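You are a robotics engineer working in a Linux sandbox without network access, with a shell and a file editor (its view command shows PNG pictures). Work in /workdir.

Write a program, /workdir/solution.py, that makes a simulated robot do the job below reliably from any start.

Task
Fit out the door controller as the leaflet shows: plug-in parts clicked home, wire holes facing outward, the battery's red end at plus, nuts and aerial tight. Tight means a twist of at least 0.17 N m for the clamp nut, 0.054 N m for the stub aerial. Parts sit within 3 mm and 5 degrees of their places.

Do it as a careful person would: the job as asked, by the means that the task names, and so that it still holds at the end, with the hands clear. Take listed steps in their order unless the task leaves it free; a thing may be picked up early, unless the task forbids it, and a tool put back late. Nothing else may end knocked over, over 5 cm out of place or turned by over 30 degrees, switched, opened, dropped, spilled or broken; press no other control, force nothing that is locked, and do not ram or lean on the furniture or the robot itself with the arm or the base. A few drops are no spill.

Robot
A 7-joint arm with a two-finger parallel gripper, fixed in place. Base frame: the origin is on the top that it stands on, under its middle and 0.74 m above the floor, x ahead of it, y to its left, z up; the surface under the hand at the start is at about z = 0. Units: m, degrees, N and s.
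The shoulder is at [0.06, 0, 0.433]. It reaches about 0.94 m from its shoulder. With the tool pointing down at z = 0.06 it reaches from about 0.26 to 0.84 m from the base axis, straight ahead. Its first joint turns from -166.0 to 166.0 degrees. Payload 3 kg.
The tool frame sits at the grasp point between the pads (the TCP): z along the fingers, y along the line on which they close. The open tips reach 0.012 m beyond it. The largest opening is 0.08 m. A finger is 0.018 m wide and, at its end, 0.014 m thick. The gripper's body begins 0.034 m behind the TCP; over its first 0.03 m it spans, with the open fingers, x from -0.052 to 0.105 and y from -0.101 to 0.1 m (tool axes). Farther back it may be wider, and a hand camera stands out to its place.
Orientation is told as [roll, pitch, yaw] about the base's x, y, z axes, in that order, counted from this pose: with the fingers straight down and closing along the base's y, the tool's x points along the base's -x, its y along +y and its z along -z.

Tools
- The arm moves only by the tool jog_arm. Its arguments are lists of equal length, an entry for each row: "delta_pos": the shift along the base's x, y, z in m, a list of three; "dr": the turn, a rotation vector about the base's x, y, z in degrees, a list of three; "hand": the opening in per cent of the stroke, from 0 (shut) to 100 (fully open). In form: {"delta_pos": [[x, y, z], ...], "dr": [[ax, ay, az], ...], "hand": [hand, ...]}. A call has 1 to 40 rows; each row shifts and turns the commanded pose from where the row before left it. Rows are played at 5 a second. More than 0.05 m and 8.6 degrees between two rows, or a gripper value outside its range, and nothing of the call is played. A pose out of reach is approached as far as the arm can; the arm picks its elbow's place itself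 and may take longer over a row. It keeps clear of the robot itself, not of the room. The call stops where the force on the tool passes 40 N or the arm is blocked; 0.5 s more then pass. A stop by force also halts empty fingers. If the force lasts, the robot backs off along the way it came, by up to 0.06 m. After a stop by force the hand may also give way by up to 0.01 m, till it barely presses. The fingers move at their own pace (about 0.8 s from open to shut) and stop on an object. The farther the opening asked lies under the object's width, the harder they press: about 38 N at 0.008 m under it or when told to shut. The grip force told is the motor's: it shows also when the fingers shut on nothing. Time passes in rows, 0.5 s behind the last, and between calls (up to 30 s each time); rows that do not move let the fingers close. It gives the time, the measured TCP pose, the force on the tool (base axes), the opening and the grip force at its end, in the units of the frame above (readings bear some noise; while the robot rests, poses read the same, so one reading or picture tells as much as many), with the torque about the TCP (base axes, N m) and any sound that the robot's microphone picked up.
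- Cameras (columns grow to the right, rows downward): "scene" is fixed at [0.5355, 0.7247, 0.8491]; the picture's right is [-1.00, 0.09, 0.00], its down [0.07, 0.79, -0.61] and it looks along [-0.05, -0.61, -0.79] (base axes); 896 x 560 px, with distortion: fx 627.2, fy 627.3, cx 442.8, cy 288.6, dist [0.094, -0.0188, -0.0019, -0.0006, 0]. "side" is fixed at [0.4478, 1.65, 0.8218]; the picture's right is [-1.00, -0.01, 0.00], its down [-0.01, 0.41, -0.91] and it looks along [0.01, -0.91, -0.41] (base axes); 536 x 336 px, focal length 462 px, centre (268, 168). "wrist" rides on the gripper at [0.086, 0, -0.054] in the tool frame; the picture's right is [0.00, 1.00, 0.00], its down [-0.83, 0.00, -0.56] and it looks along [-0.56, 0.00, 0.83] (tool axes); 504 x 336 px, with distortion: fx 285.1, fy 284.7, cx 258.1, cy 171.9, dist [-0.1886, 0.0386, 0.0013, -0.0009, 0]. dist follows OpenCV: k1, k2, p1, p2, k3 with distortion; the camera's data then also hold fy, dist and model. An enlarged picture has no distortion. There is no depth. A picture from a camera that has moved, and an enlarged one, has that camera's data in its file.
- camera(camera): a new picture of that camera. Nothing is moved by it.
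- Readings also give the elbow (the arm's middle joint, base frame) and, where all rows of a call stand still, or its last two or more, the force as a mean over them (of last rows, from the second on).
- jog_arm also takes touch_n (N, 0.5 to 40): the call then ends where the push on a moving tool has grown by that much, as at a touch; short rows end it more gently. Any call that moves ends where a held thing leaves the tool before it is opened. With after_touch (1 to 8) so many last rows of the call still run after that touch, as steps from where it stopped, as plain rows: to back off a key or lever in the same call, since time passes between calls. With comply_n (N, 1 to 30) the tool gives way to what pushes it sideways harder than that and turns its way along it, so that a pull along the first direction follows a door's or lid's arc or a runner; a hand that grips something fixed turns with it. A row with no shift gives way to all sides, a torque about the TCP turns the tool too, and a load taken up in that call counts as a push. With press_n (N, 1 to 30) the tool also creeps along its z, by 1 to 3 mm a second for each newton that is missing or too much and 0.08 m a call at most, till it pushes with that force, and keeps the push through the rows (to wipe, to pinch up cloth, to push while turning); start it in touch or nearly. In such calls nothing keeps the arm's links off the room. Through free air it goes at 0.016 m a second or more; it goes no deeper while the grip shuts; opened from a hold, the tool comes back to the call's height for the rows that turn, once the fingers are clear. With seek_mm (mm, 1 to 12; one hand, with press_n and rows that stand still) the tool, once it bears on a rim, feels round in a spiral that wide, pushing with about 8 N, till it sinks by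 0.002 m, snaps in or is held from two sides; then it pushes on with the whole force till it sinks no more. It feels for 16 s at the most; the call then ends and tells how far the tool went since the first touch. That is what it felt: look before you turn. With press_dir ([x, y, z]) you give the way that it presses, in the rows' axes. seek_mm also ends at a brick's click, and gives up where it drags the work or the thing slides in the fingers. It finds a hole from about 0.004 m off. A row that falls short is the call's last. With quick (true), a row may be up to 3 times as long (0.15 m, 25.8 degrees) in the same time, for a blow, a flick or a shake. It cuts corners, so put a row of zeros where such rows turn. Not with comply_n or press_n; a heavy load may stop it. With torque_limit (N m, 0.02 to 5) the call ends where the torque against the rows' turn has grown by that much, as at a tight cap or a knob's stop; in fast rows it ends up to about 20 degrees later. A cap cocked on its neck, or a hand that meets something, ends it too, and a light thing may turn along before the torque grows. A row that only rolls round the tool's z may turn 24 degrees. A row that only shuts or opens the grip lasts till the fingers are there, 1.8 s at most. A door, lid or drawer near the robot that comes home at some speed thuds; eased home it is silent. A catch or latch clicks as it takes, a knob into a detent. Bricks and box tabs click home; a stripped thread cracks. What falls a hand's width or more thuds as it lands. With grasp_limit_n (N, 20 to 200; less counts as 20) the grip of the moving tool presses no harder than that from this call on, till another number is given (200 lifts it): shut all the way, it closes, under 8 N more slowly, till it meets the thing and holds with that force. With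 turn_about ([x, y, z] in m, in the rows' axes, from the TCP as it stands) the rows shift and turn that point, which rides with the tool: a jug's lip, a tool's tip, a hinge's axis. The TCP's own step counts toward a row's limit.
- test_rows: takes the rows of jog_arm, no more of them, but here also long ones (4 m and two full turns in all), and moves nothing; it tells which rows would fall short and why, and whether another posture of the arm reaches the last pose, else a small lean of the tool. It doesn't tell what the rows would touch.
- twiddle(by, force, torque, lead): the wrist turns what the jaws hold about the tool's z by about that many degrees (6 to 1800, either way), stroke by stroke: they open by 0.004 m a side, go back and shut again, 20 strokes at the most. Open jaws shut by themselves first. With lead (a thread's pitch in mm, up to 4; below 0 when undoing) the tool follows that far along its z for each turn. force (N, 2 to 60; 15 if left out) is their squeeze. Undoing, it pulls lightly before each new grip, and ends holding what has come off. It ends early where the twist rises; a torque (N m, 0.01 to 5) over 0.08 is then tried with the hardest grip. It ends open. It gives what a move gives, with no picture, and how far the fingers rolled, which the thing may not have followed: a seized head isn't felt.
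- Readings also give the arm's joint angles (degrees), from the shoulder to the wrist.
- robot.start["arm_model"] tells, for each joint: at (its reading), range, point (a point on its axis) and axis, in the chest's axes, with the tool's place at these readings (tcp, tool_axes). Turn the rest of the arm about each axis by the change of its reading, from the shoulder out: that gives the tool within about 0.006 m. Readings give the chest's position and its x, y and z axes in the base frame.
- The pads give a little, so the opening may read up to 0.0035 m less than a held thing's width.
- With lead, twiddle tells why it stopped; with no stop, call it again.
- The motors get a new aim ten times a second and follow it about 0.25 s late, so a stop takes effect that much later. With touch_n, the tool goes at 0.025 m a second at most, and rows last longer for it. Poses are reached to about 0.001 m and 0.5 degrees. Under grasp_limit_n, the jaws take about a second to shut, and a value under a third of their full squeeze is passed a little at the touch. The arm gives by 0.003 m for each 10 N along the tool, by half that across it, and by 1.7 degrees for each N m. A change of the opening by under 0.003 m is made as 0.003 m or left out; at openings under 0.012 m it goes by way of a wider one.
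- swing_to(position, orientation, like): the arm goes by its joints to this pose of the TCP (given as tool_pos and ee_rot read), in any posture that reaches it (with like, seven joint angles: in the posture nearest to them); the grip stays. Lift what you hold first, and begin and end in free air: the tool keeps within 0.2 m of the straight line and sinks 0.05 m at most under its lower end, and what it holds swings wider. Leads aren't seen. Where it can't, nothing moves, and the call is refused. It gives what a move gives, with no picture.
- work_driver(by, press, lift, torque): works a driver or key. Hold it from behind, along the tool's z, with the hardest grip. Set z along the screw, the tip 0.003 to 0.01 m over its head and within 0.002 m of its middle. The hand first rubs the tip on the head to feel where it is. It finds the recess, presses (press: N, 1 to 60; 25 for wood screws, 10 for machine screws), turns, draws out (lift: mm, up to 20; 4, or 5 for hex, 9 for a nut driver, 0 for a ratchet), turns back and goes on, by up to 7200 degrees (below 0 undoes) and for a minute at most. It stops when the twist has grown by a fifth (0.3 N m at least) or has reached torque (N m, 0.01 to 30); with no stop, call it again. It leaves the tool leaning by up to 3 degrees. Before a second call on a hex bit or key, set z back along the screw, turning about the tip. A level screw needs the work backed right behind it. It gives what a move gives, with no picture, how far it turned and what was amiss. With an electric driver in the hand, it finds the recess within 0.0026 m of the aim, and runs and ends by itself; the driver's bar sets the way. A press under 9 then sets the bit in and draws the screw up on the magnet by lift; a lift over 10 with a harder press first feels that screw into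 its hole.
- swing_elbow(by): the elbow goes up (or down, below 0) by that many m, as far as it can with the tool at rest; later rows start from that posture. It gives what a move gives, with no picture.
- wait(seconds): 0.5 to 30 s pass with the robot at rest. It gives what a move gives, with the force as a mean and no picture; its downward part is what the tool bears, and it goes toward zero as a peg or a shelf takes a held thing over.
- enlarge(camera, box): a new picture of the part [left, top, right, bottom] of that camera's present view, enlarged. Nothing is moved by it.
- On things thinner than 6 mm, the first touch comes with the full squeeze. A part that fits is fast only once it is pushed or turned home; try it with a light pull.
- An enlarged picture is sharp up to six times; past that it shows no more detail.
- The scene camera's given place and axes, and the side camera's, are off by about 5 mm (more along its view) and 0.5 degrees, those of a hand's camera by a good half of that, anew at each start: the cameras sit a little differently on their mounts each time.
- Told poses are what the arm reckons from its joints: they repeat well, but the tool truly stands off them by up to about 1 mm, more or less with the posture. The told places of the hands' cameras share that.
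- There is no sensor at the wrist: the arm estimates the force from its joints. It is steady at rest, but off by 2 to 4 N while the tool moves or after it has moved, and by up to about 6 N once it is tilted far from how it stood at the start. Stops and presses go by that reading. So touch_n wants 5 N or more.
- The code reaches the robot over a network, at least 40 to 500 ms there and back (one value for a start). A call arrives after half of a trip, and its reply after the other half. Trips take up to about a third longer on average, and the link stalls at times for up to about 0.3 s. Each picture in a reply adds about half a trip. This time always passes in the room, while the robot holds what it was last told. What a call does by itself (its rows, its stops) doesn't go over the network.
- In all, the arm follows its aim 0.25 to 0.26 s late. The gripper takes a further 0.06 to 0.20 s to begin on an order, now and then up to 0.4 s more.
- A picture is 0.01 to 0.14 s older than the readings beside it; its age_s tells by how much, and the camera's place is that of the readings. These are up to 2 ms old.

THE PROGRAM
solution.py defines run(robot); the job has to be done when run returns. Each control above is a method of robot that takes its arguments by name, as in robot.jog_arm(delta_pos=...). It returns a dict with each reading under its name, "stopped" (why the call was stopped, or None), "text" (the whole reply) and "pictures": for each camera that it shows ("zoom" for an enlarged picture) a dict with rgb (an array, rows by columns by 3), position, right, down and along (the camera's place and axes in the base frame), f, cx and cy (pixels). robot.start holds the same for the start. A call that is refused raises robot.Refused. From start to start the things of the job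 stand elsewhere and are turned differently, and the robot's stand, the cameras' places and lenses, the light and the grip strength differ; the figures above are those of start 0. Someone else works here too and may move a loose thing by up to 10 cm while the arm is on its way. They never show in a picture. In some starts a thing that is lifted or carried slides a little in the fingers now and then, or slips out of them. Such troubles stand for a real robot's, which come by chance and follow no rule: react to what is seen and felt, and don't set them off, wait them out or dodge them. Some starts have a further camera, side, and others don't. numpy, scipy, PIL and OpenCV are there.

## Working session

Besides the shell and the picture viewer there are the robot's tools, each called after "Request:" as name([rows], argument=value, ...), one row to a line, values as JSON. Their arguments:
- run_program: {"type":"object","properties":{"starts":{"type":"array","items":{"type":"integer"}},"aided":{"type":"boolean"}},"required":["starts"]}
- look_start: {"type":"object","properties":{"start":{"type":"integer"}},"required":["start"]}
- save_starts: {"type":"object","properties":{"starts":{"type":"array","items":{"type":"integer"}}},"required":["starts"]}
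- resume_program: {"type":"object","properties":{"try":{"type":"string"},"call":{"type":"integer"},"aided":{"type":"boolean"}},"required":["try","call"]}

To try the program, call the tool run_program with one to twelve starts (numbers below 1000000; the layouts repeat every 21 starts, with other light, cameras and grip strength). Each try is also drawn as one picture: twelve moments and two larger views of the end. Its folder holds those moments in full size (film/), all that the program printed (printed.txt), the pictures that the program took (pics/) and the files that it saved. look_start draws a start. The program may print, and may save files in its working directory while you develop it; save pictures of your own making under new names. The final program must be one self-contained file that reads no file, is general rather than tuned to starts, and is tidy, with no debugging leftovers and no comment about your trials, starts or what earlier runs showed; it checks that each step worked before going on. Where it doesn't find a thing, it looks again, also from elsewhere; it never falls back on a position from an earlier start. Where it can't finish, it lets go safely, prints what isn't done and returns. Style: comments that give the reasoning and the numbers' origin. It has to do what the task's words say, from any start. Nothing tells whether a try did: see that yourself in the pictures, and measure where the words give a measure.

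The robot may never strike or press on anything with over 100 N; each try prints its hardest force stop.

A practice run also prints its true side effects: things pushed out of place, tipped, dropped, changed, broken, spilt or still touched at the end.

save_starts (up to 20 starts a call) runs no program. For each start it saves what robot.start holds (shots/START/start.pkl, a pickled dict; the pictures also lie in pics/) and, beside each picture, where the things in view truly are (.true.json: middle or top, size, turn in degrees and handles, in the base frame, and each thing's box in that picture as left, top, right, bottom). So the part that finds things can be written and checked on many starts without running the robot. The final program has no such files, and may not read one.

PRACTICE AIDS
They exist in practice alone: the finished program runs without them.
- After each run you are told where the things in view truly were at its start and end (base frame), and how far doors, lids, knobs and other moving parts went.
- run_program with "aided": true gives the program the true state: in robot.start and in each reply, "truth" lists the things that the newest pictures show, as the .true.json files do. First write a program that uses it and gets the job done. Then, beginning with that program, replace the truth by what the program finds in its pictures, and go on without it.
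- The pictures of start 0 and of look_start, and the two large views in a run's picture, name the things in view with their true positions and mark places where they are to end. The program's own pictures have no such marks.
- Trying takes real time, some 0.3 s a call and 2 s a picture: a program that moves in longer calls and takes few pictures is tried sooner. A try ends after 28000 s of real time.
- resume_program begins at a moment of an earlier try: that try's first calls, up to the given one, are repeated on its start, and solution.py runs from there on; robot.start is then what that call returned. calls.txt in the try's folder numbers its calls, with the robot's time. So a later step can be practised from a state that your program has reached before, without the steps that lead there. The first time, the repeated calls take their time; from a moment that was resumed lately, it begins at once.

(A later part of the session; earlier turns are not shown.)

```bash
cd /workdir && cat src/c_vision.py src/e_room.py
```

```text
# ---------------------------------------------------------------- pictures and fitting shapes to them

class View:
    """An undistorted picture and the camera's pose (x right, y down, z along)."""

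    def __init__(self, rgb, f, centre, T):
        self.rgb, self.f, self.centre, self.T = rgb, f, np.asarray(centre, float), T
        self.size = np.array(rgb.shape[1::-1])
        self.told, self.blockers, self._edges = T, [], None

    @property
    def eye(self):
        return self.T[:3, 3]

    def project(self, points):
        c = (np.asarray(points) - self.eye) @ self.T[:3, :3]
        return c[..., :2] / np.maximum(c[..., 2:], 1e-3) * self.f + self.centre

    def shows(self, points, border=2):
        uv = self.project(points)
        return ((uv >= border) & (uv <= self.size - 1 - border)).all(-1)

    def scale(self, point):
        """Pixels per metre at a point."""
        return self.f / max((point - self.eye) @ self.T[:3, 2], 0.02)

    def rays(self, uv):
        xy = (np.asarray(uv, float) - self.centre) / self.f
        return np.concatenate([xy, np.ones_like(xy[..., :1])], -1) @ self.T[:3, :3].T

    def on_level(self, uv, z):
        ray = self.rays(uv)
        return self.eye + ray * (z - self.eye[2]) / ray[..., 2:]

    @property
    def edges(self):
        """Edge points to a fraction of a pixel: place, unit normal and a weight from 0 to 1."""
        if self._edges is None:
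            smooth = cv2.GaussianBlur(self.rgb.astype(np.float32), (0, 0), 1.0)
            gx, gy = cv2.Sobel(smooth, -1, 1, 0, scale=0.125), cv2.Sobel(smooth, -1, 0, 1, scale=0.125)
            xx, yy, xy = (gx * gx).mean(2), (gy * gy).mean(2), (gx * gy).mean(2)
            strength = np.sqrt((xx + yy + np.hypot(xx - yy, 2 * xy)) / 2)
            # Grain sets the floor; soft shadows on bright ground stay under the part that grows with brightness.
            floor = 2.0 * np.percentile(strength[::3, ::3], 35) + 0.35 + 0.006 * smooth.mean(2)
            v, u = np.nonzero(strength[2:-2, 2:-2] > floor[2:-2, 2:-2])
            v, u = v + 2, u + 2
            angle = 0.5 * np.arctan2(2 * xy[v, u], xx[v, u] - yy[v, u])
            n = np.c_[np.cos(angle), np.sin(angle)]
            here = strength[v, u]
            ahead, behind, far_ahead, far_behind = (
                ndimage.map_coordinates(strength, [v + s * n[:, 1], u + s * n[:, 0]], order=1) for s in (1, -1, 3, -3))
            # A shadow's slope is wide, an edge's narrow; and sharpening leaves faint echoes beside a strong edge.
            rise = here - np.minimum(far_ahead, far_behind)
            strongest = cv2.dilate(strength, np.ones((7, 7), np.uint8))[v, u]
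            peak = (here > ahead) & (here >= behind) & (rise > 0.8 * floor[v, u]) & (here > 0.22 * strongest)
            offset = 0.5 * (ahead - behind) / np.maximum(2 * here - ahead - behind, 1e-6)
            place = np.c_[u, v] + offset[:, None] * n
            weight = 1 - 0.7 * floor[v, u] / np.maximum(rise, 1e-6)
            self._edges = place[peak], n[peak], weight[peak]
        return self._edges


def match(shape, T, view, index, sigma):
    """Shares the picture's edge points out among the strokes `index`, within about sigma (m).

    Gives per stroke the edge length found and its mean offset (both in m), and the
    derivative of that offset by a nudge of T.
    """
    points, strokes = apply(T, shape.points[index]), shape.strokes[index] @ T[:3, :3].T
    uv = view.project(points)
    span = view.project(points + strokes / 2) - view.project(points - strokes / 2)
    length, along = np.linalg.norm(span, axis=1), unit(span)
    normal = along[:, ::-1] * [-1, 1]
    scale = view.scale(points.mean(0))
    s = max(sigma * scale, 0.6)
    place, n, weight = view.edges
    near = np.flatnonzero(((place > uv.min(0) - 3 * s - 9) & (place < uv.max(0) + 3 * s + 9)).all(1))
    every = int(np.clip(s / 1.5, 1, 5))
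    near = near[::every]
    place, n, weight = place[near], n[near], weight[near] * every
    # The direction is searched together with the place, as a doubled angle since an edge has no sense.
    reach = length.max() / 2 + 3 * s

    def key(p, m):
        return np.c_[p, 0.9 * reach * (m[:, 0] ** 2 - m[:, 1] ** 2), 1.8 * reach * m[:, 0] * m[:, 1]]

    _, j = cKDTree(key(uv, normal)).query(key(place, n), k=5, distance_upper_bound=1.2 * reach)
    i, slot = np.nonzero(j < len(uv))
    j = j[i, slot]
    d = place[i] - uv[j]
    across, beyond = (d * normal[j]).sum(1), np.maximum(np.abs((d * along[j]).sum(1)) - length[j] / 2, 0)
    skew = (n[i] * along[j]).sum(1) / (0.12 + 0.1 * min(sigma / MM, 1.5))
    fit = np.exp(-0.5 * ((across / s) ** 2 + (beyond / (0.5 * s)) ** 2 + skew ** 2))
    share = weight[i] * fit / (np.bincount(i, fit, len(place))[i] + 0.2)
    found = np.bincount(j, share, len(uv))
    offset = np.bincount(j, share * across, len(uv)) / np.maximum(found, 1e-9)
    c = (points - view.eye) @ view.T[:3, :3]
    pull = np.c_[normal, -(normal * c[:, :2]).sum(1) / c[:, 2]] * (view.f / scale / c[:, 2:]) @ view.T[:3, :3].T
    return found / scale, offset / scale, np.c_[pull, np.cross(points - T[:3, 3], pull)], length / scale


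def evidence(shape, T, view, index, sigma):
    """The normal equations that one view gives for a nudge of T (sigma in mm)."""
    if len(index) < 4:
        return np.zeros((6, 6)), np.zeros(6)
    found, offset, J, length = match(shape, T, view, index, sigma * MM)
    # Each 4 mm of edge counts as one measurement that is good to sigma.
    weighted = J.T * np.minimum(found, 1.5 * length) / (4 * MM) / (sigma * MM) ** 2
    return weighted @ J, weighted @ offset


def belief(shift, tilt, yaw):
    """The information matrix of a pose known to `shift` mm, `tilt` degrees out of level and `yaw` degrees."""
    return np.diag(np.r_[np.full(3, shift * MM), np.radians([tilt, tilt, yaw])] ** -2.0)


def refine(shape, T, views, sigmas, prior=None, blockers=()):
    """Moves the shape onto the edges in the views, from coarse to fine (sigmas in mm).

    prior is (pose, information matrix). Gives the pose and the information that the views hold on it.
    """
    info, seen_at, sight = np.zeros((6, 6)), None, None
    lever = np.repeat([1, shape.radius], 3)
    for sigma in sigmas:
        if seen_at is None or np.abs(difference(T, seen_at) * lever).max() > 1.2 * MM:
            sight, seen_at = [shape.visible(T, view, blockers) for view in views], T
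        sums = [evidence(shape, T, view, index, sigma) for view, index in zip(views, sight)]
        info, pull = sum(s[0] for s in sums), sum(s[1] for s in sums)
        A = info + np.diag(lever / (4 * sigma * MM)) ** 2
        if prior is not None:
            A, pull = A + prior[1], pull + prior[1] @ difference(prior[0], T)
        T = nudged(T, np.linalg.solve(A, pull))
    return T, info


# ---------------------------------------------------------------- what is in the hand's way

class Room:
    """The height of everything on the table, on a 1 mm grid round `centre`.

    A height map has no overhangs, so wherever the hand is free it can also rise straight up.
    """

    CELLS, UNIT = 1400, 0.1 * MM

    def __init__(self, joints, centre, things=(), heights=None, lid=0.0):
        self.joints, self.centre = joints, np.asarray(centre)[:2]
        self.origin = self.centre - self.CELLS * MM / 2
        self.heights = np.zeros((self.CELLS, self.CELLS), np.int16) if heights is None else heights.copy()
        self.spread = {0: self.heights}
        # The lid is the height of whatever may stand anywhere without being known.
        self.lid = lid
        for shape, T in things:
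            for piece in shape.pieces:
                self.stamp(piece, T)

    def with_things(self, things, lid=0.0):
        return Room(self.joints, self.centre, things, self.heights, lid)

    def spots(self, every=1):
        """The middles of the cells, at their heights."""
        x, y = np.meshgrid(*(self.origin[:, None] + (np.arange(0, self.CELLS, every) + 0.5) * MM), indexing='ij')
        return np.stack([x, y, self.heights[::every, ::every] * self.UNIT], -1)

    def stamp(self, piece, T):
        corners = (apply(T, piece.corners)[:, :2] - self.origin) / MM
        (i0, j0), (i1, j1) = np.clip([np.floor(corners.min(0)), np.ceil(corners.max(0))], 0, self.CELLS).astype(int)
        x, y = self.origin[0] + (np.arange(i0, i1)[:, None] + 0.5) * MM, self.origin[1] + (np.arange(j0, j1) + 0.5) * MM
        top, bottom = np.full((i1 - i0, j1 - j0), 2.0), np.full((i1 - i0, j1 - j0), -2.0)
        for a, b, c, d in piece.planes @ inv(T):
            level = -(a * x + b * y + d) / (c if abs(c) > 1e-6 else 1e-6)
            top, bottom = (np.minimum(top, level), bottom) if c > -1e-6 else (top, np.maximum(bottom, level))
        patch = self.heights[i0:i1, j0:j1]
        patch[:] = np.maximum(patch, np.where(top >= bottom, top / self.UNIT, 0))

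    def height(self, points, margin=0):
        """The greatest height within `margin` mm of each point."""
        if margin not in self.spread:
            size = 2 * margin + 1
            disc = cv2.getStructuringElement(cv2.MORPH_ELLIPSE if margin < 9 else cv2.MORPH_RECT, (size, size))
            self.spread[margin] = cv2.dilate(self.heights, disc)
        cell = ((points[..., :2] - self.origin) / MM).astype(np.int32).clip(0, self.CELLS - 1)
        return self.spread[margin][cell[..., 0], cell[..., 1]] * self.UNIT

    def gap(self, T, points, margin):
        """For each pose, how far the points carried by it stay above everything within `margin` mm of them."""
        batches = (place(T[i:i + 200], points) for i in range(0, len(T), 200))
        gaps = [(p[..., 2] - np.maximum(self.height(p, margin), self.lid)).min(-1) for p in batches]
        return np.concatenate(gaps) if gaps else np.zeros(0)

    def arm_gap(self, q):
        """How far the arm stays from the room and from itself."""
        if 'balls' not in self.spread:
            coarse = self.heights.reshape(self.CELLS // 10, 10, -1, 10).max((1, 3)) * self.UNIT
            distance = np.maximum(np.hypot(*np.mgrid[-8:9, -8:9]) * 0.01 - 0.02, 0)
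            cap = np.sqrt(np.maximum(BALL ** 2 - distance ** 2, 0))
            self.spread['balls'] = ndimage.grey_dilation(coarse, footprint=distance <= BALL, structure=cap, mode='nearest')
        T, balls = self.joints.chain(q)
        cell = ((balls[..., :2] - self.origin) / 0.01).astype(int).clip(0, self.CELLS // 10 - 1)
        above = (balls[..., 2] - np.maximum(self.spread['balls'][cell[..., 0], cell[..., 1]], self.lid + BALL)).min(-1)
        return np.minimum(above, self.joints.self_gap(q, T, balls))

    def postures(self, T, near, step):
        """Postures for each TCP pose, and their costs (infinite if not free); `near` favours short moves."""
        q = self.joints.postures(T, step)
        cost = np.nan_to_num(self.joints.strain(q), nan=np.inf)
        if near is not None:
            way = np.abs(q - near)
            cost = cost + np.nan_to_num(way.max(-1) / 250 + way.sum(-1) / 1500)
        # Where there are many poses, only the cheapest dozen of each are worth the test for collisions.
        order = np.argsort(cost, 1)[:, :max(12, 600 // max(len(T), 1))]
        q, cost = np.take_along_axis(q, order[..., None], 1), np.take_along_axis(cost, order, 1)
        real = np.isfinite(cost)
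        gap = self.arm_gap(q[real])
        cost[real] += np.where(gap > 0.008, 0.5 * np.maximum(1 - gap / 0.035, 0), np.inf)
        return q, cost

    def reach(self, T, near=None, step=10.0):
        """The best posture for each TCP pose, and its cost."""
        q, cost = self.postures(T, near, step)
        best = cost.argmin(1)
        return q[np.arange(len(T)), best], cost[np.arange(len(T)), best]

    def approach(self, T, height, near):
        """Up to three unlike postures, the best first, at a height over the TCP pose T, from which the arm can sink to it."""
        (low, high), cost = self.postures(np.array([T, shifted(T, Z * height)]), near, 3.0)
        change = np.nan_to_num(np.abs(high[:, None] - low).max(-1), nan=np.inf)
        total, found = cost[1] + np.where(change < 15 + 250 * height, cost[0] + change / 40, np.inf).min(1), []
        while len(found) < 3 and np.isfinite(total.min()):
            found.append(high[total.argmin()])
            total[np.abs(high - found[-1]).max(1) < 30] = np.inf
        return found

    def way_is_free(self, q0, q1, load):
        """Whether hand, load (points in the tool's frame) and arm stay clear while the joints run evenly from q0 to q1."""
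        share = np.linspace(0, 1, int(np.abs(q1 - q0).max() / 1.5) + 3)[:, None]
        q = q0 + share * (q1 - q0)
        T = self.joints.chain(q)[0]
        # The ends may be as tight as they are; away from them the way has to be wide.
        from_end = np.minimum(np.abs(q - q0).max(1), np.abs(q - q1).max(1))
        points, arm = np.vstack([HAND_SKIN, load]), self.arm_gap(q)
        tight, wide = self.gap(T[from_end <= 4], points, 4), self.gap(T[from_end > 4], points, 15)
        return ((tight > min(tight[0] - 0.002, 0.003)).all() and (wide > 0.02).all()
                and (arm > np.minimum(min(arm[0] - 0.002, 0) + 0.001 * from_end, 0.01)).all())

    def low_route(self, q0, q1, load):
        """Postures from q0 to q1 that keep the load low and over the table, in case it slips out; None if they are not free."""
        legs = int(np.abs(q1 - q0).max() / 30) + 1
        share = np.linspace(0, 1, 8 * legs + 1)[:, None]
        even = q0 + share * (q1 - q0)
        T = self.joints.chain(even)[0]
        # The hand turns as evenly running joints would turn it, but goes straight, only keeping its distance from the robot.
        line = (T[0, :3, 3] + share * (T[-1, :3, 3] - T[0, :3, 3]) - self.joints.shoulder)[:, :2]
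        out = np.linalg.norm(line, axis=1)
        T[:, :2, 3] = self.joints.shoulder[:2] + line * np.maximum(min(out[0], out[-1], 0.38) / out, 1)[:, None]
        ends = T[[0, -1], 2, 3]
        T[:, 2, 3] = ndimage.maximum_filter1d(T[:, 2, 3] + 0.032 - self.gap(T, np.vstack([HAND_SKIN, load]), 15), 17)
        found = self.joints.postures(T[::8], 2.0)
        way = found[np.arange(legs + 1), np.nan_to_num(((found - even[::8, None]) ** 2).sum(-1), nan=np.inf).argmin(1)]
        # Straight up at the start, or straight down at the end, only where that is more than a little.
        first, last = T[[0, -1], 2, 3] - ends < 0.012
        way = np.vstack([q0, way[int(first):legs + 1 - int(last)], q1])
        if np.isfinite(way).all() and all(np.abs(b - a).max() < 75 and self.way_is_free(a, b, load) for a, b in zip(way, way[1:])):
            return way[1:]
        return None

    def route(self, q0, q1, load):
        """The postures to swing through from q0 to q1: straight if that is free, else up, over and down."""
        nodes = [q0, q1]
        ends = self.joints.chain(np.array(nodes))[0]
        for rise in (0.05, 0.13, 0.25):
            for q, T in zip((q0, q1), ends):
                found, cost = self.reach(shifted(T, rise * Z)[None], q, 4.0)
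                nodes += [found[0]] if np.isfinite(cost[0]) else []
        # Easy postures with the hand 0.4 m over the table, 0.42 m out, join whatever else cannot be joined.
        bearings = np.degrees(np.arctan2(*(ends[:, 1::-1, 3] - self.joints.shoulder[1::-1]).T))
        nodes += [np.array([bearing, -15, 0, 140, 0, 55, roll]) for bearing, roll in
                  zip(np.linspace(*bearings, 3), np.linspace(q0[6], q1[6], 3))]
        # Postures strewn between the ends and those lead out of tight corners.
        rng = np.random.default_rng(0)
        share = rng.random((40, 7)) / 2 + rng.random((40, 1)) / 2
        strewn = np.vstack([q + share * (easy - q) for q, easy in ((q0, nodes[-3]), (q1, nodes[-1]))])
        gap = self.gap(self.joints.chain(strewn)[0], np.vstack([HAND_OUTLINE, load]), 15)
        nodes = np.vstack([nodes, strewn[(gap > 0.06) & (self.arm_gap(strewn) > 0.025)][::4]])
        seconds = 1 + np.abs(nodes[:, None] - nodes).max(-1) / 40
        free = {}
        while True:
            time, before = dijkstra(seconds, indices=0, return_predecessors=True)
            if not np.isfinite(time[1]):
                return None
            way = [1]
            while way[0] != 0:
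                way.insert(0, before[way[0]])
            for a, b in zip(way, way[1:]):
                if (a, b) not in free:
                    free[a, b] = self.way_is_free(nodes[a], nodes[b], load)
                if not free[a, b]:
                    seconds[a, b] = np.inf
                    break
            else:
                return nodes[way[1:]]

    def in_sight(self, eyes, points, clear=0.03):
        """Which eyes have a free line to which points (the two broadcast), not counting its last `clear` m."""
        way = eyes - points
        along = clear + np.linspace(0, 1, 30) ** 1.7 * (np.linalg.norm(way, axis=-1, keepdims=True) - clear)
        line = points[..., None, :] + unit(way)[..., None, :] * along[..., None]
        past_robot = np.linalg.norm(line[..., :2] - self.joints.shoulder[:2], axis=-1) > 0.09
        return ((line[..., 2] > self.height(line, 4)) & past_robot).all(-1)
```

```bash
cd /workdir && cat src/f_arm.py src/j_bench.py
```

```text
# ---------------------------------------------------------------- moving and taking pictures

class Trouble(Exception):
    """A step did not go as planned."""


class Slipped(Trouble):
    """The part has left the fingers."""


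STROKE = 0.08
GIVE = 0.3 * MM  # how far the arm gives along the tool for each newton


class Arm:
    """The robot's controls in terms of poses, with the latest readings.

    T is the TCP's measured pose; aim is the commanded one, which rows start from. T wanders round it by some tenths of a mm.
    """

    def __init__(self, robot):
        self.robot, self.joints = robot, Joints(robot.start)
        self.load, self.clicked = np.zeros((0, 3)), False
        self.read(robot.start)
        self.asked = self.opening
        lens = robot.start['pictures']['wrist']
        self.lens = np.array([[lens['f'], 0, lens['cx']], [0, lens.get('fy', lens['f']), lens['cy']], [0, 0, 1]])
        self.distortion, self.frame = np.array(lens.get('dist', np.zeros(5)), float), np.array(lens['rgb'].shape[1::-1])
        self.mount = inv(self.T) @ self.told_camera(lens)
        self.correction = pose()

    @staticmethod
    def told_camera(picture):
        U, _, V = np.linalg.svd(np.array([picture['right'], picture['down'], picture['along']]).T)
        return pose(picture['position'], U @ V)

    def read(self, reply, aim=None):
        """Takes in the reply to a move that was aimed at a pose. Gives why it ended early, or an empty text."""
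        self.T = pose(reply['tool_pos'], Rotation.from_euler('xyz', reply['ee_rot'], degrees=True).as_matrix() @ DOWN)
        self.q, self.opening = np.array(reply['joint angles']), reply['opening']
        self.clicked |= 'snap' in str(reply.get('heard'))
        self.stopped = reply.get('stopped') or 'out of reach' * ('out of reach' in reply.get('text', ''))
        self.aim = self.T if self.stopped or aim is None else aim
        if len(self.load) and self.asked == 0 and ('left the tool' in self.stopped or self.opening < 0.002):
            raise Slipped('the part slipped out of the fingers')
        return self.stopped

    def slide(self, T, speed=0.025, **options):
        """A straight move at the opening last asked for. Gives why it ended early, or an empty text."""
        start, step = self.aim, difference(T, self.aim)
        # Five rows a second, and at most 6 degrees in a row.
        count = int(np.clip(np.ceil(max(np.linalg.norm(step[:3]) * 5 / speed, np.degrees(np.linalg.norm(step[3:])) / 6)), 1, 40))
        self.read(self.robot.jog_arm(delta_pos=[(step[:3] / count).tolist()] * count, dr=[np.degrees(step[3:] / count).tolist()] * count,
                                     hand=[float(np.clip(100 * self.asked / STROKE, 0, 100))] * count, **options), T)
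        if 'as much as was asked' in self.stopped and step[:3].any():
            # After a touch the commanded pose stays on the line, as far along as the tool got.
            self.aim = nudged(start, step * ((self.T - start)[:3, 3] @ step[:3]) / (step[:3] @ step[:3]))
        return self.stopped

    def jaws(self, opening):
        self.asked = opening
        self.slide(self.aim)

    def sink(self, T, force, speed=0.025):
        """Feels its way down to T. Gives the height that is left."""
        left = np.inf
        # The estimated force can mistake the joints' friction for a touch, but hardly twice at one height.
        for _ in range(4):
            before, stopped = left, self.slide(T, speed, touch_n=force)
            left = self.T[2, 3] - T[2, 3]
            if not stopped or left < MM or before - left < 0.7 * MM:
                break
        return left

    def push(self, T, force):
        """Presses down towards T with about that force, and eases off again. Gives the height that is left."""
        # A stop comes 0.3 s late; at 8 mm/s that is 8 N more.
        if not self.slide(shifted(T, -Z * (MM + force * GIVE)), 0.008, touch_n=min(force, 40)):
            left = self.T[2, 3] - T[2, 3]
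            self.slide(shifted(self.aim, Z * (self.T[2, 3] - self.aim[2, 3])), 0.05)
            return left
        return self.T[2, 3] - T[2, 3]

    def outline(self):
        """Points of the fingers and of what they hold, in the tool's frame."""
        return np.vstack([fingers(self.opening, FINGER_SKIN[::2]), self.load])

    def headroom(self, room, T):
        """How far the hand has to rise from T to be well over everything."""
        return 0.024 - room.gap(T[None], np.vstack([HAND_SKIN, self.outline()]), 15)[0]

    def rise(self, room, least=0.0):
        """Straight up, by `least` or as far as it takes to be well over everything."""
        height = max(least, self.headroom(room, self.T))
        if height > 0.004 and self.slide(shifted(self.aim, Z * height), touch_n=32) not in ('', 'out of reach'):
            raise Trouble('the hand is held back')

    def swing(self, T, q):
        angles = Rotation.from_matrix(T[:3, :3] @ DOWN).as_euler('xyz', degrees=True)
        try:
            self.read(self.robot.swing_to(position=T[:3, 3].tolist(), orientation=angles.tolist(), like=q.tolist()), T)
        except self.robot.Refused:
            # The same way in short straight pieces, with the arm picking its elbow's place itself.
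            between = np.linspace(self.q, q, int(np.abs(q - self.q).max() / 10) + 2)[1:-1]
            for U in (*self.joints.chain(between)[0], T):
                if self.slide(U, 0.06):
                    break
        if self.stopped:
            raise Trouble(f'stopped on the way: {self.stopped}')

    def travel(self, room, T, q):
        """Through free air to the TCP pose T, in the posture q. Tells whether there is a way."""
        self.rise(room)
        way = room.low_route(self.q, q, self.outline()) if len(self.load) else None
        if way is None:
            way = room.route(self.q, q, self.outline())
        if way is not None:
            for posture in [leg for ends in zip([self.q, *way], way) for leg in self.joints.legs(*ends)][:-1]:
                self.swing(self.joints.chain(posture)[0], posture)
            self.swing(T, q)
        return way is not None

    def pixel(self, point):
        """Where a point lies in the wrist camera's raw picture, and its distance along the view."""
        c = apply(inv(self.T @ self.mount @ self.correction), point)
        if c[2] < 0.02 or np.hypot(c[0], c[1]) > 1.3 * c[2]:
            return np.full(2, -1.0), c[2]
        return cv2.projectPoints(c[None], np.zeros(3), np.zeros(3), self.lens, self.distortion)[0].ravel(), c[2]

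    def photo(self, point, radius):
        """An enlarged picture of a ball round a point."""
        centre, distance = self.pixel(point)
        # Past six times an enlargement shows no more.
        size = self.frame * np.clip(2 * radius * self.lens[1, 1] / max(distance, 0.02) / self.frame[1], 1 / 6, 1)
        return self.enlarge(np.clip(centre - size / 2, 0, self.frame - size), size)

    def quarters(self):
        """All that the wrist camera sees, in four pictures that overlap a little."""
        return [self.enlarge(0.46 * self.frame * corner, 0.54 * self.frame) for corner in itertools.product((0, 1), repeat=2)]

    def enlarge(self, corner, size):
        box = np.r_[corner, corner + size].round().astype(int).tolist()
        picture = self.robot.enlarge(camera='wrist', box=box)['pictures']['zoom']
        # The robot counts pixels from the picture's corner, this program from the first pixel's middle.
        view = View(picture['rgb'], picture['f'], [picture['cx'] - 0.5, picture['cy'] - 0.5], self.told_camera(picture))
        view.told, view.T = view.T, view.T @ self.correction
        # The arm goes on settling by up to 1 mm after a move, so the camera's pose is the newest news of the tool's.
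        self.T = view.told @ inv(self.mount)
        view.blockers = [(FINGER, self.T @ side @ pose(Y * self.opening / 2)) for side in TWO_WAYS]
        return view

    def look_at(self, room, point, distance, earlier=(), apart_by=35.0, steepest=45.0, rolls=()):
        """Brings the wrist camera to face a point, from a direction at least `apart_by` degrees from the `earlier` ones.

        rolls are earlier directions of the picture's right, which the new one has to differ from. Tells whether it got there.
        """
        rays = [Z] + [turn(Z, a) @ turn(Y, tilt) @ Z for tilt in (20, 33, 45) if tilt <= steepest for a in range(0, 360, 30)]
        rays = np.array([r for r in rays if all(r @ unit(e) < np.cos(np.radians(apart_by)) for e in earlier)]).reshape(-1, 3)
        cameras = []
        for far in distance * np.array([1.0, 1.25, 1.6]):
            # What stands beside the point must not hide the point's surroundings either.
            round_it = point + 0.015 * np.array([Z / 2, X, Y, -X, -Y])[:, None]
            clear = room.in_sight(point + far * rays, round_it).sum(0)
            for ray in rays[clear >= max(clear.max(initial=0) - 1, 2)]:
                right = unit(np.cross(Y, ray))
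                facing = np.c_[right, np.cross(-ray, right), -ray]
                cameras += [pose(point + far * ray, facing @ spin(2, roll)) for roll in range(0, 360, 30)]
        cameras = np.array([c for c in cameras if all(c[:3, 0] @ r < 0.55 for r in rolls)]).reshape(-1, 4, 4)
        T = cameras @ inv(self.mount)
        free = (room.gap(T, np.vstack([HAND_OUTLINE, fingers(STROKE, FINGER.corners), self.load]), 15) > 0.04) & (T[:, 2, 2] < -0.4)
        T, cameras = T[free], cameras[free]
        q, cost = room.reach(T, self.q, 15.0)
        cost += 1.2 * (np.linalg.norm(cameras[:, :3, 3] - point, axis=1) / distance - 1)
        return any(self.travel(room, T[k], q[k]) for k in np.argsort(cost)[:6] if np.isfinite(cost[k]))


# ---------------------------------------------------------------- knowing where everything is

class Part:
    """One part of the job: its seat in the board's frame, and its pose T if that is known, else the place to look first."""

    def __init__(self, kind, seat, entry):
        self.kind, self.seat, self.entry = kind, pose(np.array(seat) * MM), entry * MM
        self.T, self.last, self.tight, self.fitted = None, None, False, False

    def lose(self, point):
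        self.T, self.last = None, point

    @property
    def middle(self):
        return apply(self.T, self.kind.shape.middle)


class Bench:
    """Finds the board, trues the camera on the chassis, and keeps track of the parts."""

    # Free moves keep 20 mm over this height, and so pass over any small part, wherever it may have been moved to.
    LID = 0.028

    def __init__(self, arm):
        self.arm, self.parts = arm, [Part(*step) for step in STEPS]
        self.board, wide = find_board(arm)
        self.leaflet, self.white = find_leaflet(wide, self.board), whiteness(wide, self.board)
        self.bare = Room(arm.joints, self.board[:3, 3], self.fixed())
        self.table, self.heap = table_and_clutter(wide, self.white, self.board, self.bare)
        views = self.survey(self.bare.with_things((), 0.16))
        self.map_clutter(wide + views)
        self.true_up()
        for view in wide + views:
            view.T = view.told @ arm.correction
        self.leaflet, self.white = find_leaflet(wide + views, self.board), whiteness(views, self.board)
        self.bare = Room(arm.joints, self.board[:3, 3], self.fixed())
        self.map_clutter(wide + views)
        self.glances = self.glance(views)

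    def fixed(self):
        return [(BOARD, self.board), (CHASSIS, self.board), (LEAFLET, self.leaflet), (PEDESTAL, pose())]

    def others(self, but=()):
        return [(part.kind.shape, part.T) for part in self.parts if part.T is not None and part not in but]

    def room(self, but=(), lid=0.0):
        return self.cluttered.with_things(self.others(but), lid)

    def transit(self, but=()):
        """The room for free moves; while a tall part is missing, it may stand anywhere."""
        tall = [BOARD_TOP * MM + part.kind.shape.size[2] for part in self.parts if part.T is None and part not in but]
        return self.room(but, max([self.LID] + tall))

    def on_plan(self, plan, points):
        """The values of a plan at points of the table."""
        cell = ((apply(inv(self.board), points) - CELLS[0, 0])[..., :2] / CELL).round().astype(int)
        return plan[cell[..., 1].clip(0, plan.shape[0] - 1), cell[..., 0].clip(0, plan.shape[1] - 1)]

    def map_clutter(self, views):
        self.table, self.heap = table_and_clutter(views, self.white, self.board, self.bare)
        heap = self.on_plan(self.heap * ndimage.binary_dilation(self.table, disc(0.06)), self.bare.spots(2))
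        self.cluttered = self.bare.with_things(())
        self.cluttered.heights[:] = np.maximum(self.bare.heights, np.kron(heap / Room.UNIT, np.ones((2, 2))))

    def glance(self, views):
        return [Glance(view, self.white, self.board, self.fixed(), self.bare) for view in views]

    def survey(self, room, shift=0.0):
        """Pictures of the table, taken until the part of it round the board has been seen about twice."""
        grid = apply(self.board, CELLS)
        wanted = (np.abs(CELLS[..., 0]) < 0.52) & (np.abs(CELLS[..., 1] + 0.02) < 0.27) & (self.heap == 0) & (self.bare.height(grid, 8) < 0.016)
        need, views = 1.0 * wanted, []
        for _ in range(9):
            pull = cv2.GaussianBlur(need, (0, 0), 0.07 / CELL) * wanted
            if pull.max() < 0.06:
                break
            target = grid.reshape(-1, 3)[pull.argmax()] + shift * self.board[:3, 0]
            if self.arm.look_at(room, target, 0.4, steepest=20) or self.arm.look_at(room, target, 0.4):
                views += self.arm.quarters()
                need = np.maximum(need - np.minimum(np.max([sight(view, grid, self.bare) for view in views[-4:]], 0), 0.7), 0)
            need *= 1 - 0.6 * (np.linalg.norm(grid - target, axis=-1) < 0.1)
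        return views

    def true_up(self):
        """Looks at the chassis from all round, which gives its pose and the camera's to some tenths of a mm."""
        arm, room, stations = self.arm, self.transit(), []
        middle = apply(self.board, [-0.02, 0, 0.02])
        for _ in range(7):
            earlier = [Z] + [views[0].eye - middle for views in stations[-4:]]
            if (arm.look_at(room, middle, 0.24, earlier, 30, rolls=[views[0].T[:3, 0] for views in stations[-1:]])
                    or arm.look_at(room, middle, 0.24, earlier[-1:], 18)):
                stations.append([arm.photo(apply(self.board, [x, 0, 0.02]), 0.06) for x in (-0.085, 0.01, 0.095)])
        if len(stations) < 3:
            raise Trouble('the chassis cannot be seen from enough sides')
        self.board, arm.correction = calibrate(self.board, stations, arm.correction)

    def levels(self, point):
        """The heights on which a part near a point may rest."""
        near = self.bare.height(point + np.array(list(itertools.product(np.arange(-20, 21, 4), np.arange(-20, 21, 4), [0]))) * MM)
        low, high = near.min(), min(near.max(), 0.028)
        return np.linspace(low, high, int(np.ceil(max(high - low, 0) / 0.005)) + 1)

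    def study(self, part, point, reach, rivals=(), seat=None):
        """Looks at a place from two to four sides. Tells whether the part is there, and then notes how it lies.

        rivals are other kinds of part that might be taken for it. With a seat, it is looked for standing in that.
        """
        arm, kind, room, views = self.arm, part.kind, self.transit([part]), []
        things, part.T = self.fixed() + self.others([part]), None

        def guesses(sort):
            if seat is None:
                return lying_near(sort, point, self.levels(point), reach)
            return [seat], np.outer(np.arange(0, part.entry, 1.5 * MM), Z)

        # A part shows half or more of its edges, and a gaudy one its paint; pale paint looks much like the board.
        least = np.array([0.42, -0.15 if kind.pale or kind is CARD else 0.25])
        for count in (2, 3, 4):
            while len(views) < count:
                earlier = [view.eye - point for view in views]
                if not (arm.look_at(room, point, 0.22, earlier, 40) or arm.look_at(room, point, 0.25, earlier, 12)):
                    break
                views.append(arm.photo(point, 1.3 * kind.shape.radius + reach))
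            if not views:
                return False
            T, score, lead, shares = interpret(kind, views, self.white, things, *guesses(kind))
            if (shares > least + 0.08).all() and lead > 20 * len(views) or len(views) < count or (shares < least - 0.12).any():
                break
            point = apply(T, kind.shape.middle)
        if (shares > least).all() and all(interpret(rival, views, self.white, things, *guesses(rival))[1] < score for rival in rivals):
            part.T = T
        return part.T is not None

    def off_seat(self, part):
        """How far a part is beside its seat and above it (m), and turned from it (degrees)."""
        seat = self.board @ part.seat
        offset = part.middle - apply(seat, part.kind.shape.middle)
        angle = np.degrees(np.arccos(min(part.T[2, 2], 1))) if part.kind.same is ALL_ROUND else turned_apart(part.kind, part.T, seat)
        return np.hypot(*offset[:2]), offset[2], angle

    def likely(self):
        """Where a part can lie. Past the table's rim the floor shows, and rims of cloth look like many things."""
        possible = ndimage.binary_erosion(self.table, disc(0.04)) & (self.heap < 0.04) & (self.bare.height(apply(self.board, CELLS)) < 0.09)
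        return possible * np.where(ndimage.binary_dilation(self.heap > 0, disc(0.03)), 0.5, 1)

    def search(self, part, glances, tries):
        """Studies the places in the glances that look most like the part."""
        grid = apply(self.board, CELLS)
        plan = trace(part.kind, glances, self.others([part]), self.likely())
        # A nest hides the outline of a pale part that stands in it, so there any sign counts double.
        for kind, x, y, *_ in NESTS:
            plan *= 1 + (kind is part.kind) * (np.hypot(CELLS[..., 0] - x * MM, CELLS[..., 1] - y * MM) < 0.01)
        rivals = {other.kind for other in self.parts if other.kind.pale and part.kind.pale and not other.fitted} - {part.kind, BATTERY, AERIAL}
        for _ in range(tries):
            if plan.max() < 0.03:
                break
            point = grid.reshape(-1, 3)[plan.argmax()]
            point = np.r_[point[:2], self.levels(point).mean() + part.kind.shape.size.min() / 2]
            if self.study(part, point, 0.015 if part.kind is not AERIAL else 0.027, rivals):
                return True
            plan *= np.linalg.norm((grid - point)[..., :2], axis=-1) > 0.012 + 0.4 * part.kind.shape.radius
        return False

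    def take_stock(self):
        """Finds the parts, the gaudy and the big ones first: each one found makes the others easier to tell."""
        order = [BLUE_PLUG, GREEN_PLUG, PURPLE_FUSE, RELAY, ORANGE_PLUG, BATTERY, RED_FUSE, NUT, CARD, CLAMP, RADIO, AERIAL, GREY_PLUG]
        for tries in (2, 5):
            for part in sorted(self.parts, key=lambda part: order.index(part.kind)):
                if part.T is None:
                    self.search(part, self.glances, tries)

    def find_again(self, part):
        """Finds a part: in its seat if it was last near that, then round its last place, then anywhere on the table."""
        arm, seat = self.arm, self.board @ part.seat
        middle = apply(seat, part.kind.shape.middle)
        if part.last is not None:
            if np.linalg.norm((part.last - middle)[:2]) < 0.04 and self.study(part, middle, 0.008, seat=seat):
                return True
            point = np.r_[part.last[:2], 0.02]
            arm.jaws(STROKE)
            if arm.look_at(self.transit(), point, 0.36, steepest=20) or arm.look_at(self.transit(), point, 0.36):
                if self.search(part, self.glance(arm.quarters()), 3):
                    return True
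        return any(self.search(part, self.glance(self.survey(self.transit(), shift)), 6) for shift in (0.0, 0.06))

    def avoid(self, point):
        """Keeps away from a place where the hand met something that is not known."""
        self.cluttered.stamp(box(0, 0, 30, 30, 0, point[2] / MM, 'dark'), pose(point * [1, 1, 0]))

    def open_spots(self, room, near, count=3):
        """Level, bare places with much room round them, in easy reach and not far from a point."""
        spots = room.spots(5)
        z = spots[..., 2].astype(np.float32)
        level = ndimage.maximum_filter(z, 13) - ndimage.minimum_filter(z, 13) < MM
        room_round = np.minimum(ndimage.distance_transform_edt(z < 0.02) * 0.005, 0.12)
        out = np.linalg.norm(spots[..., :2] - self.arm.joints.shoulder[:2], axis=-1)
        score = room_round - 0.6 * np.maximum(np.abs(out - 0.48) - 0.07, 0) - 0.06 * np.linalg.norm(spots - near, axis=-1)
        score[~(level & (z < 0.009) & self.on_plan(ndimage.binary_erosion(self.table, disc(0.14)), spots))] = -9
        chosen = []
        for _ in range(count):
            chosen.append(spots.reshape(-1, 3)[score.argmax()])
            score[np.linalg.norm(spots - chosen[-1], axis=-1) < 0.09] = -9
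        return chosen
```

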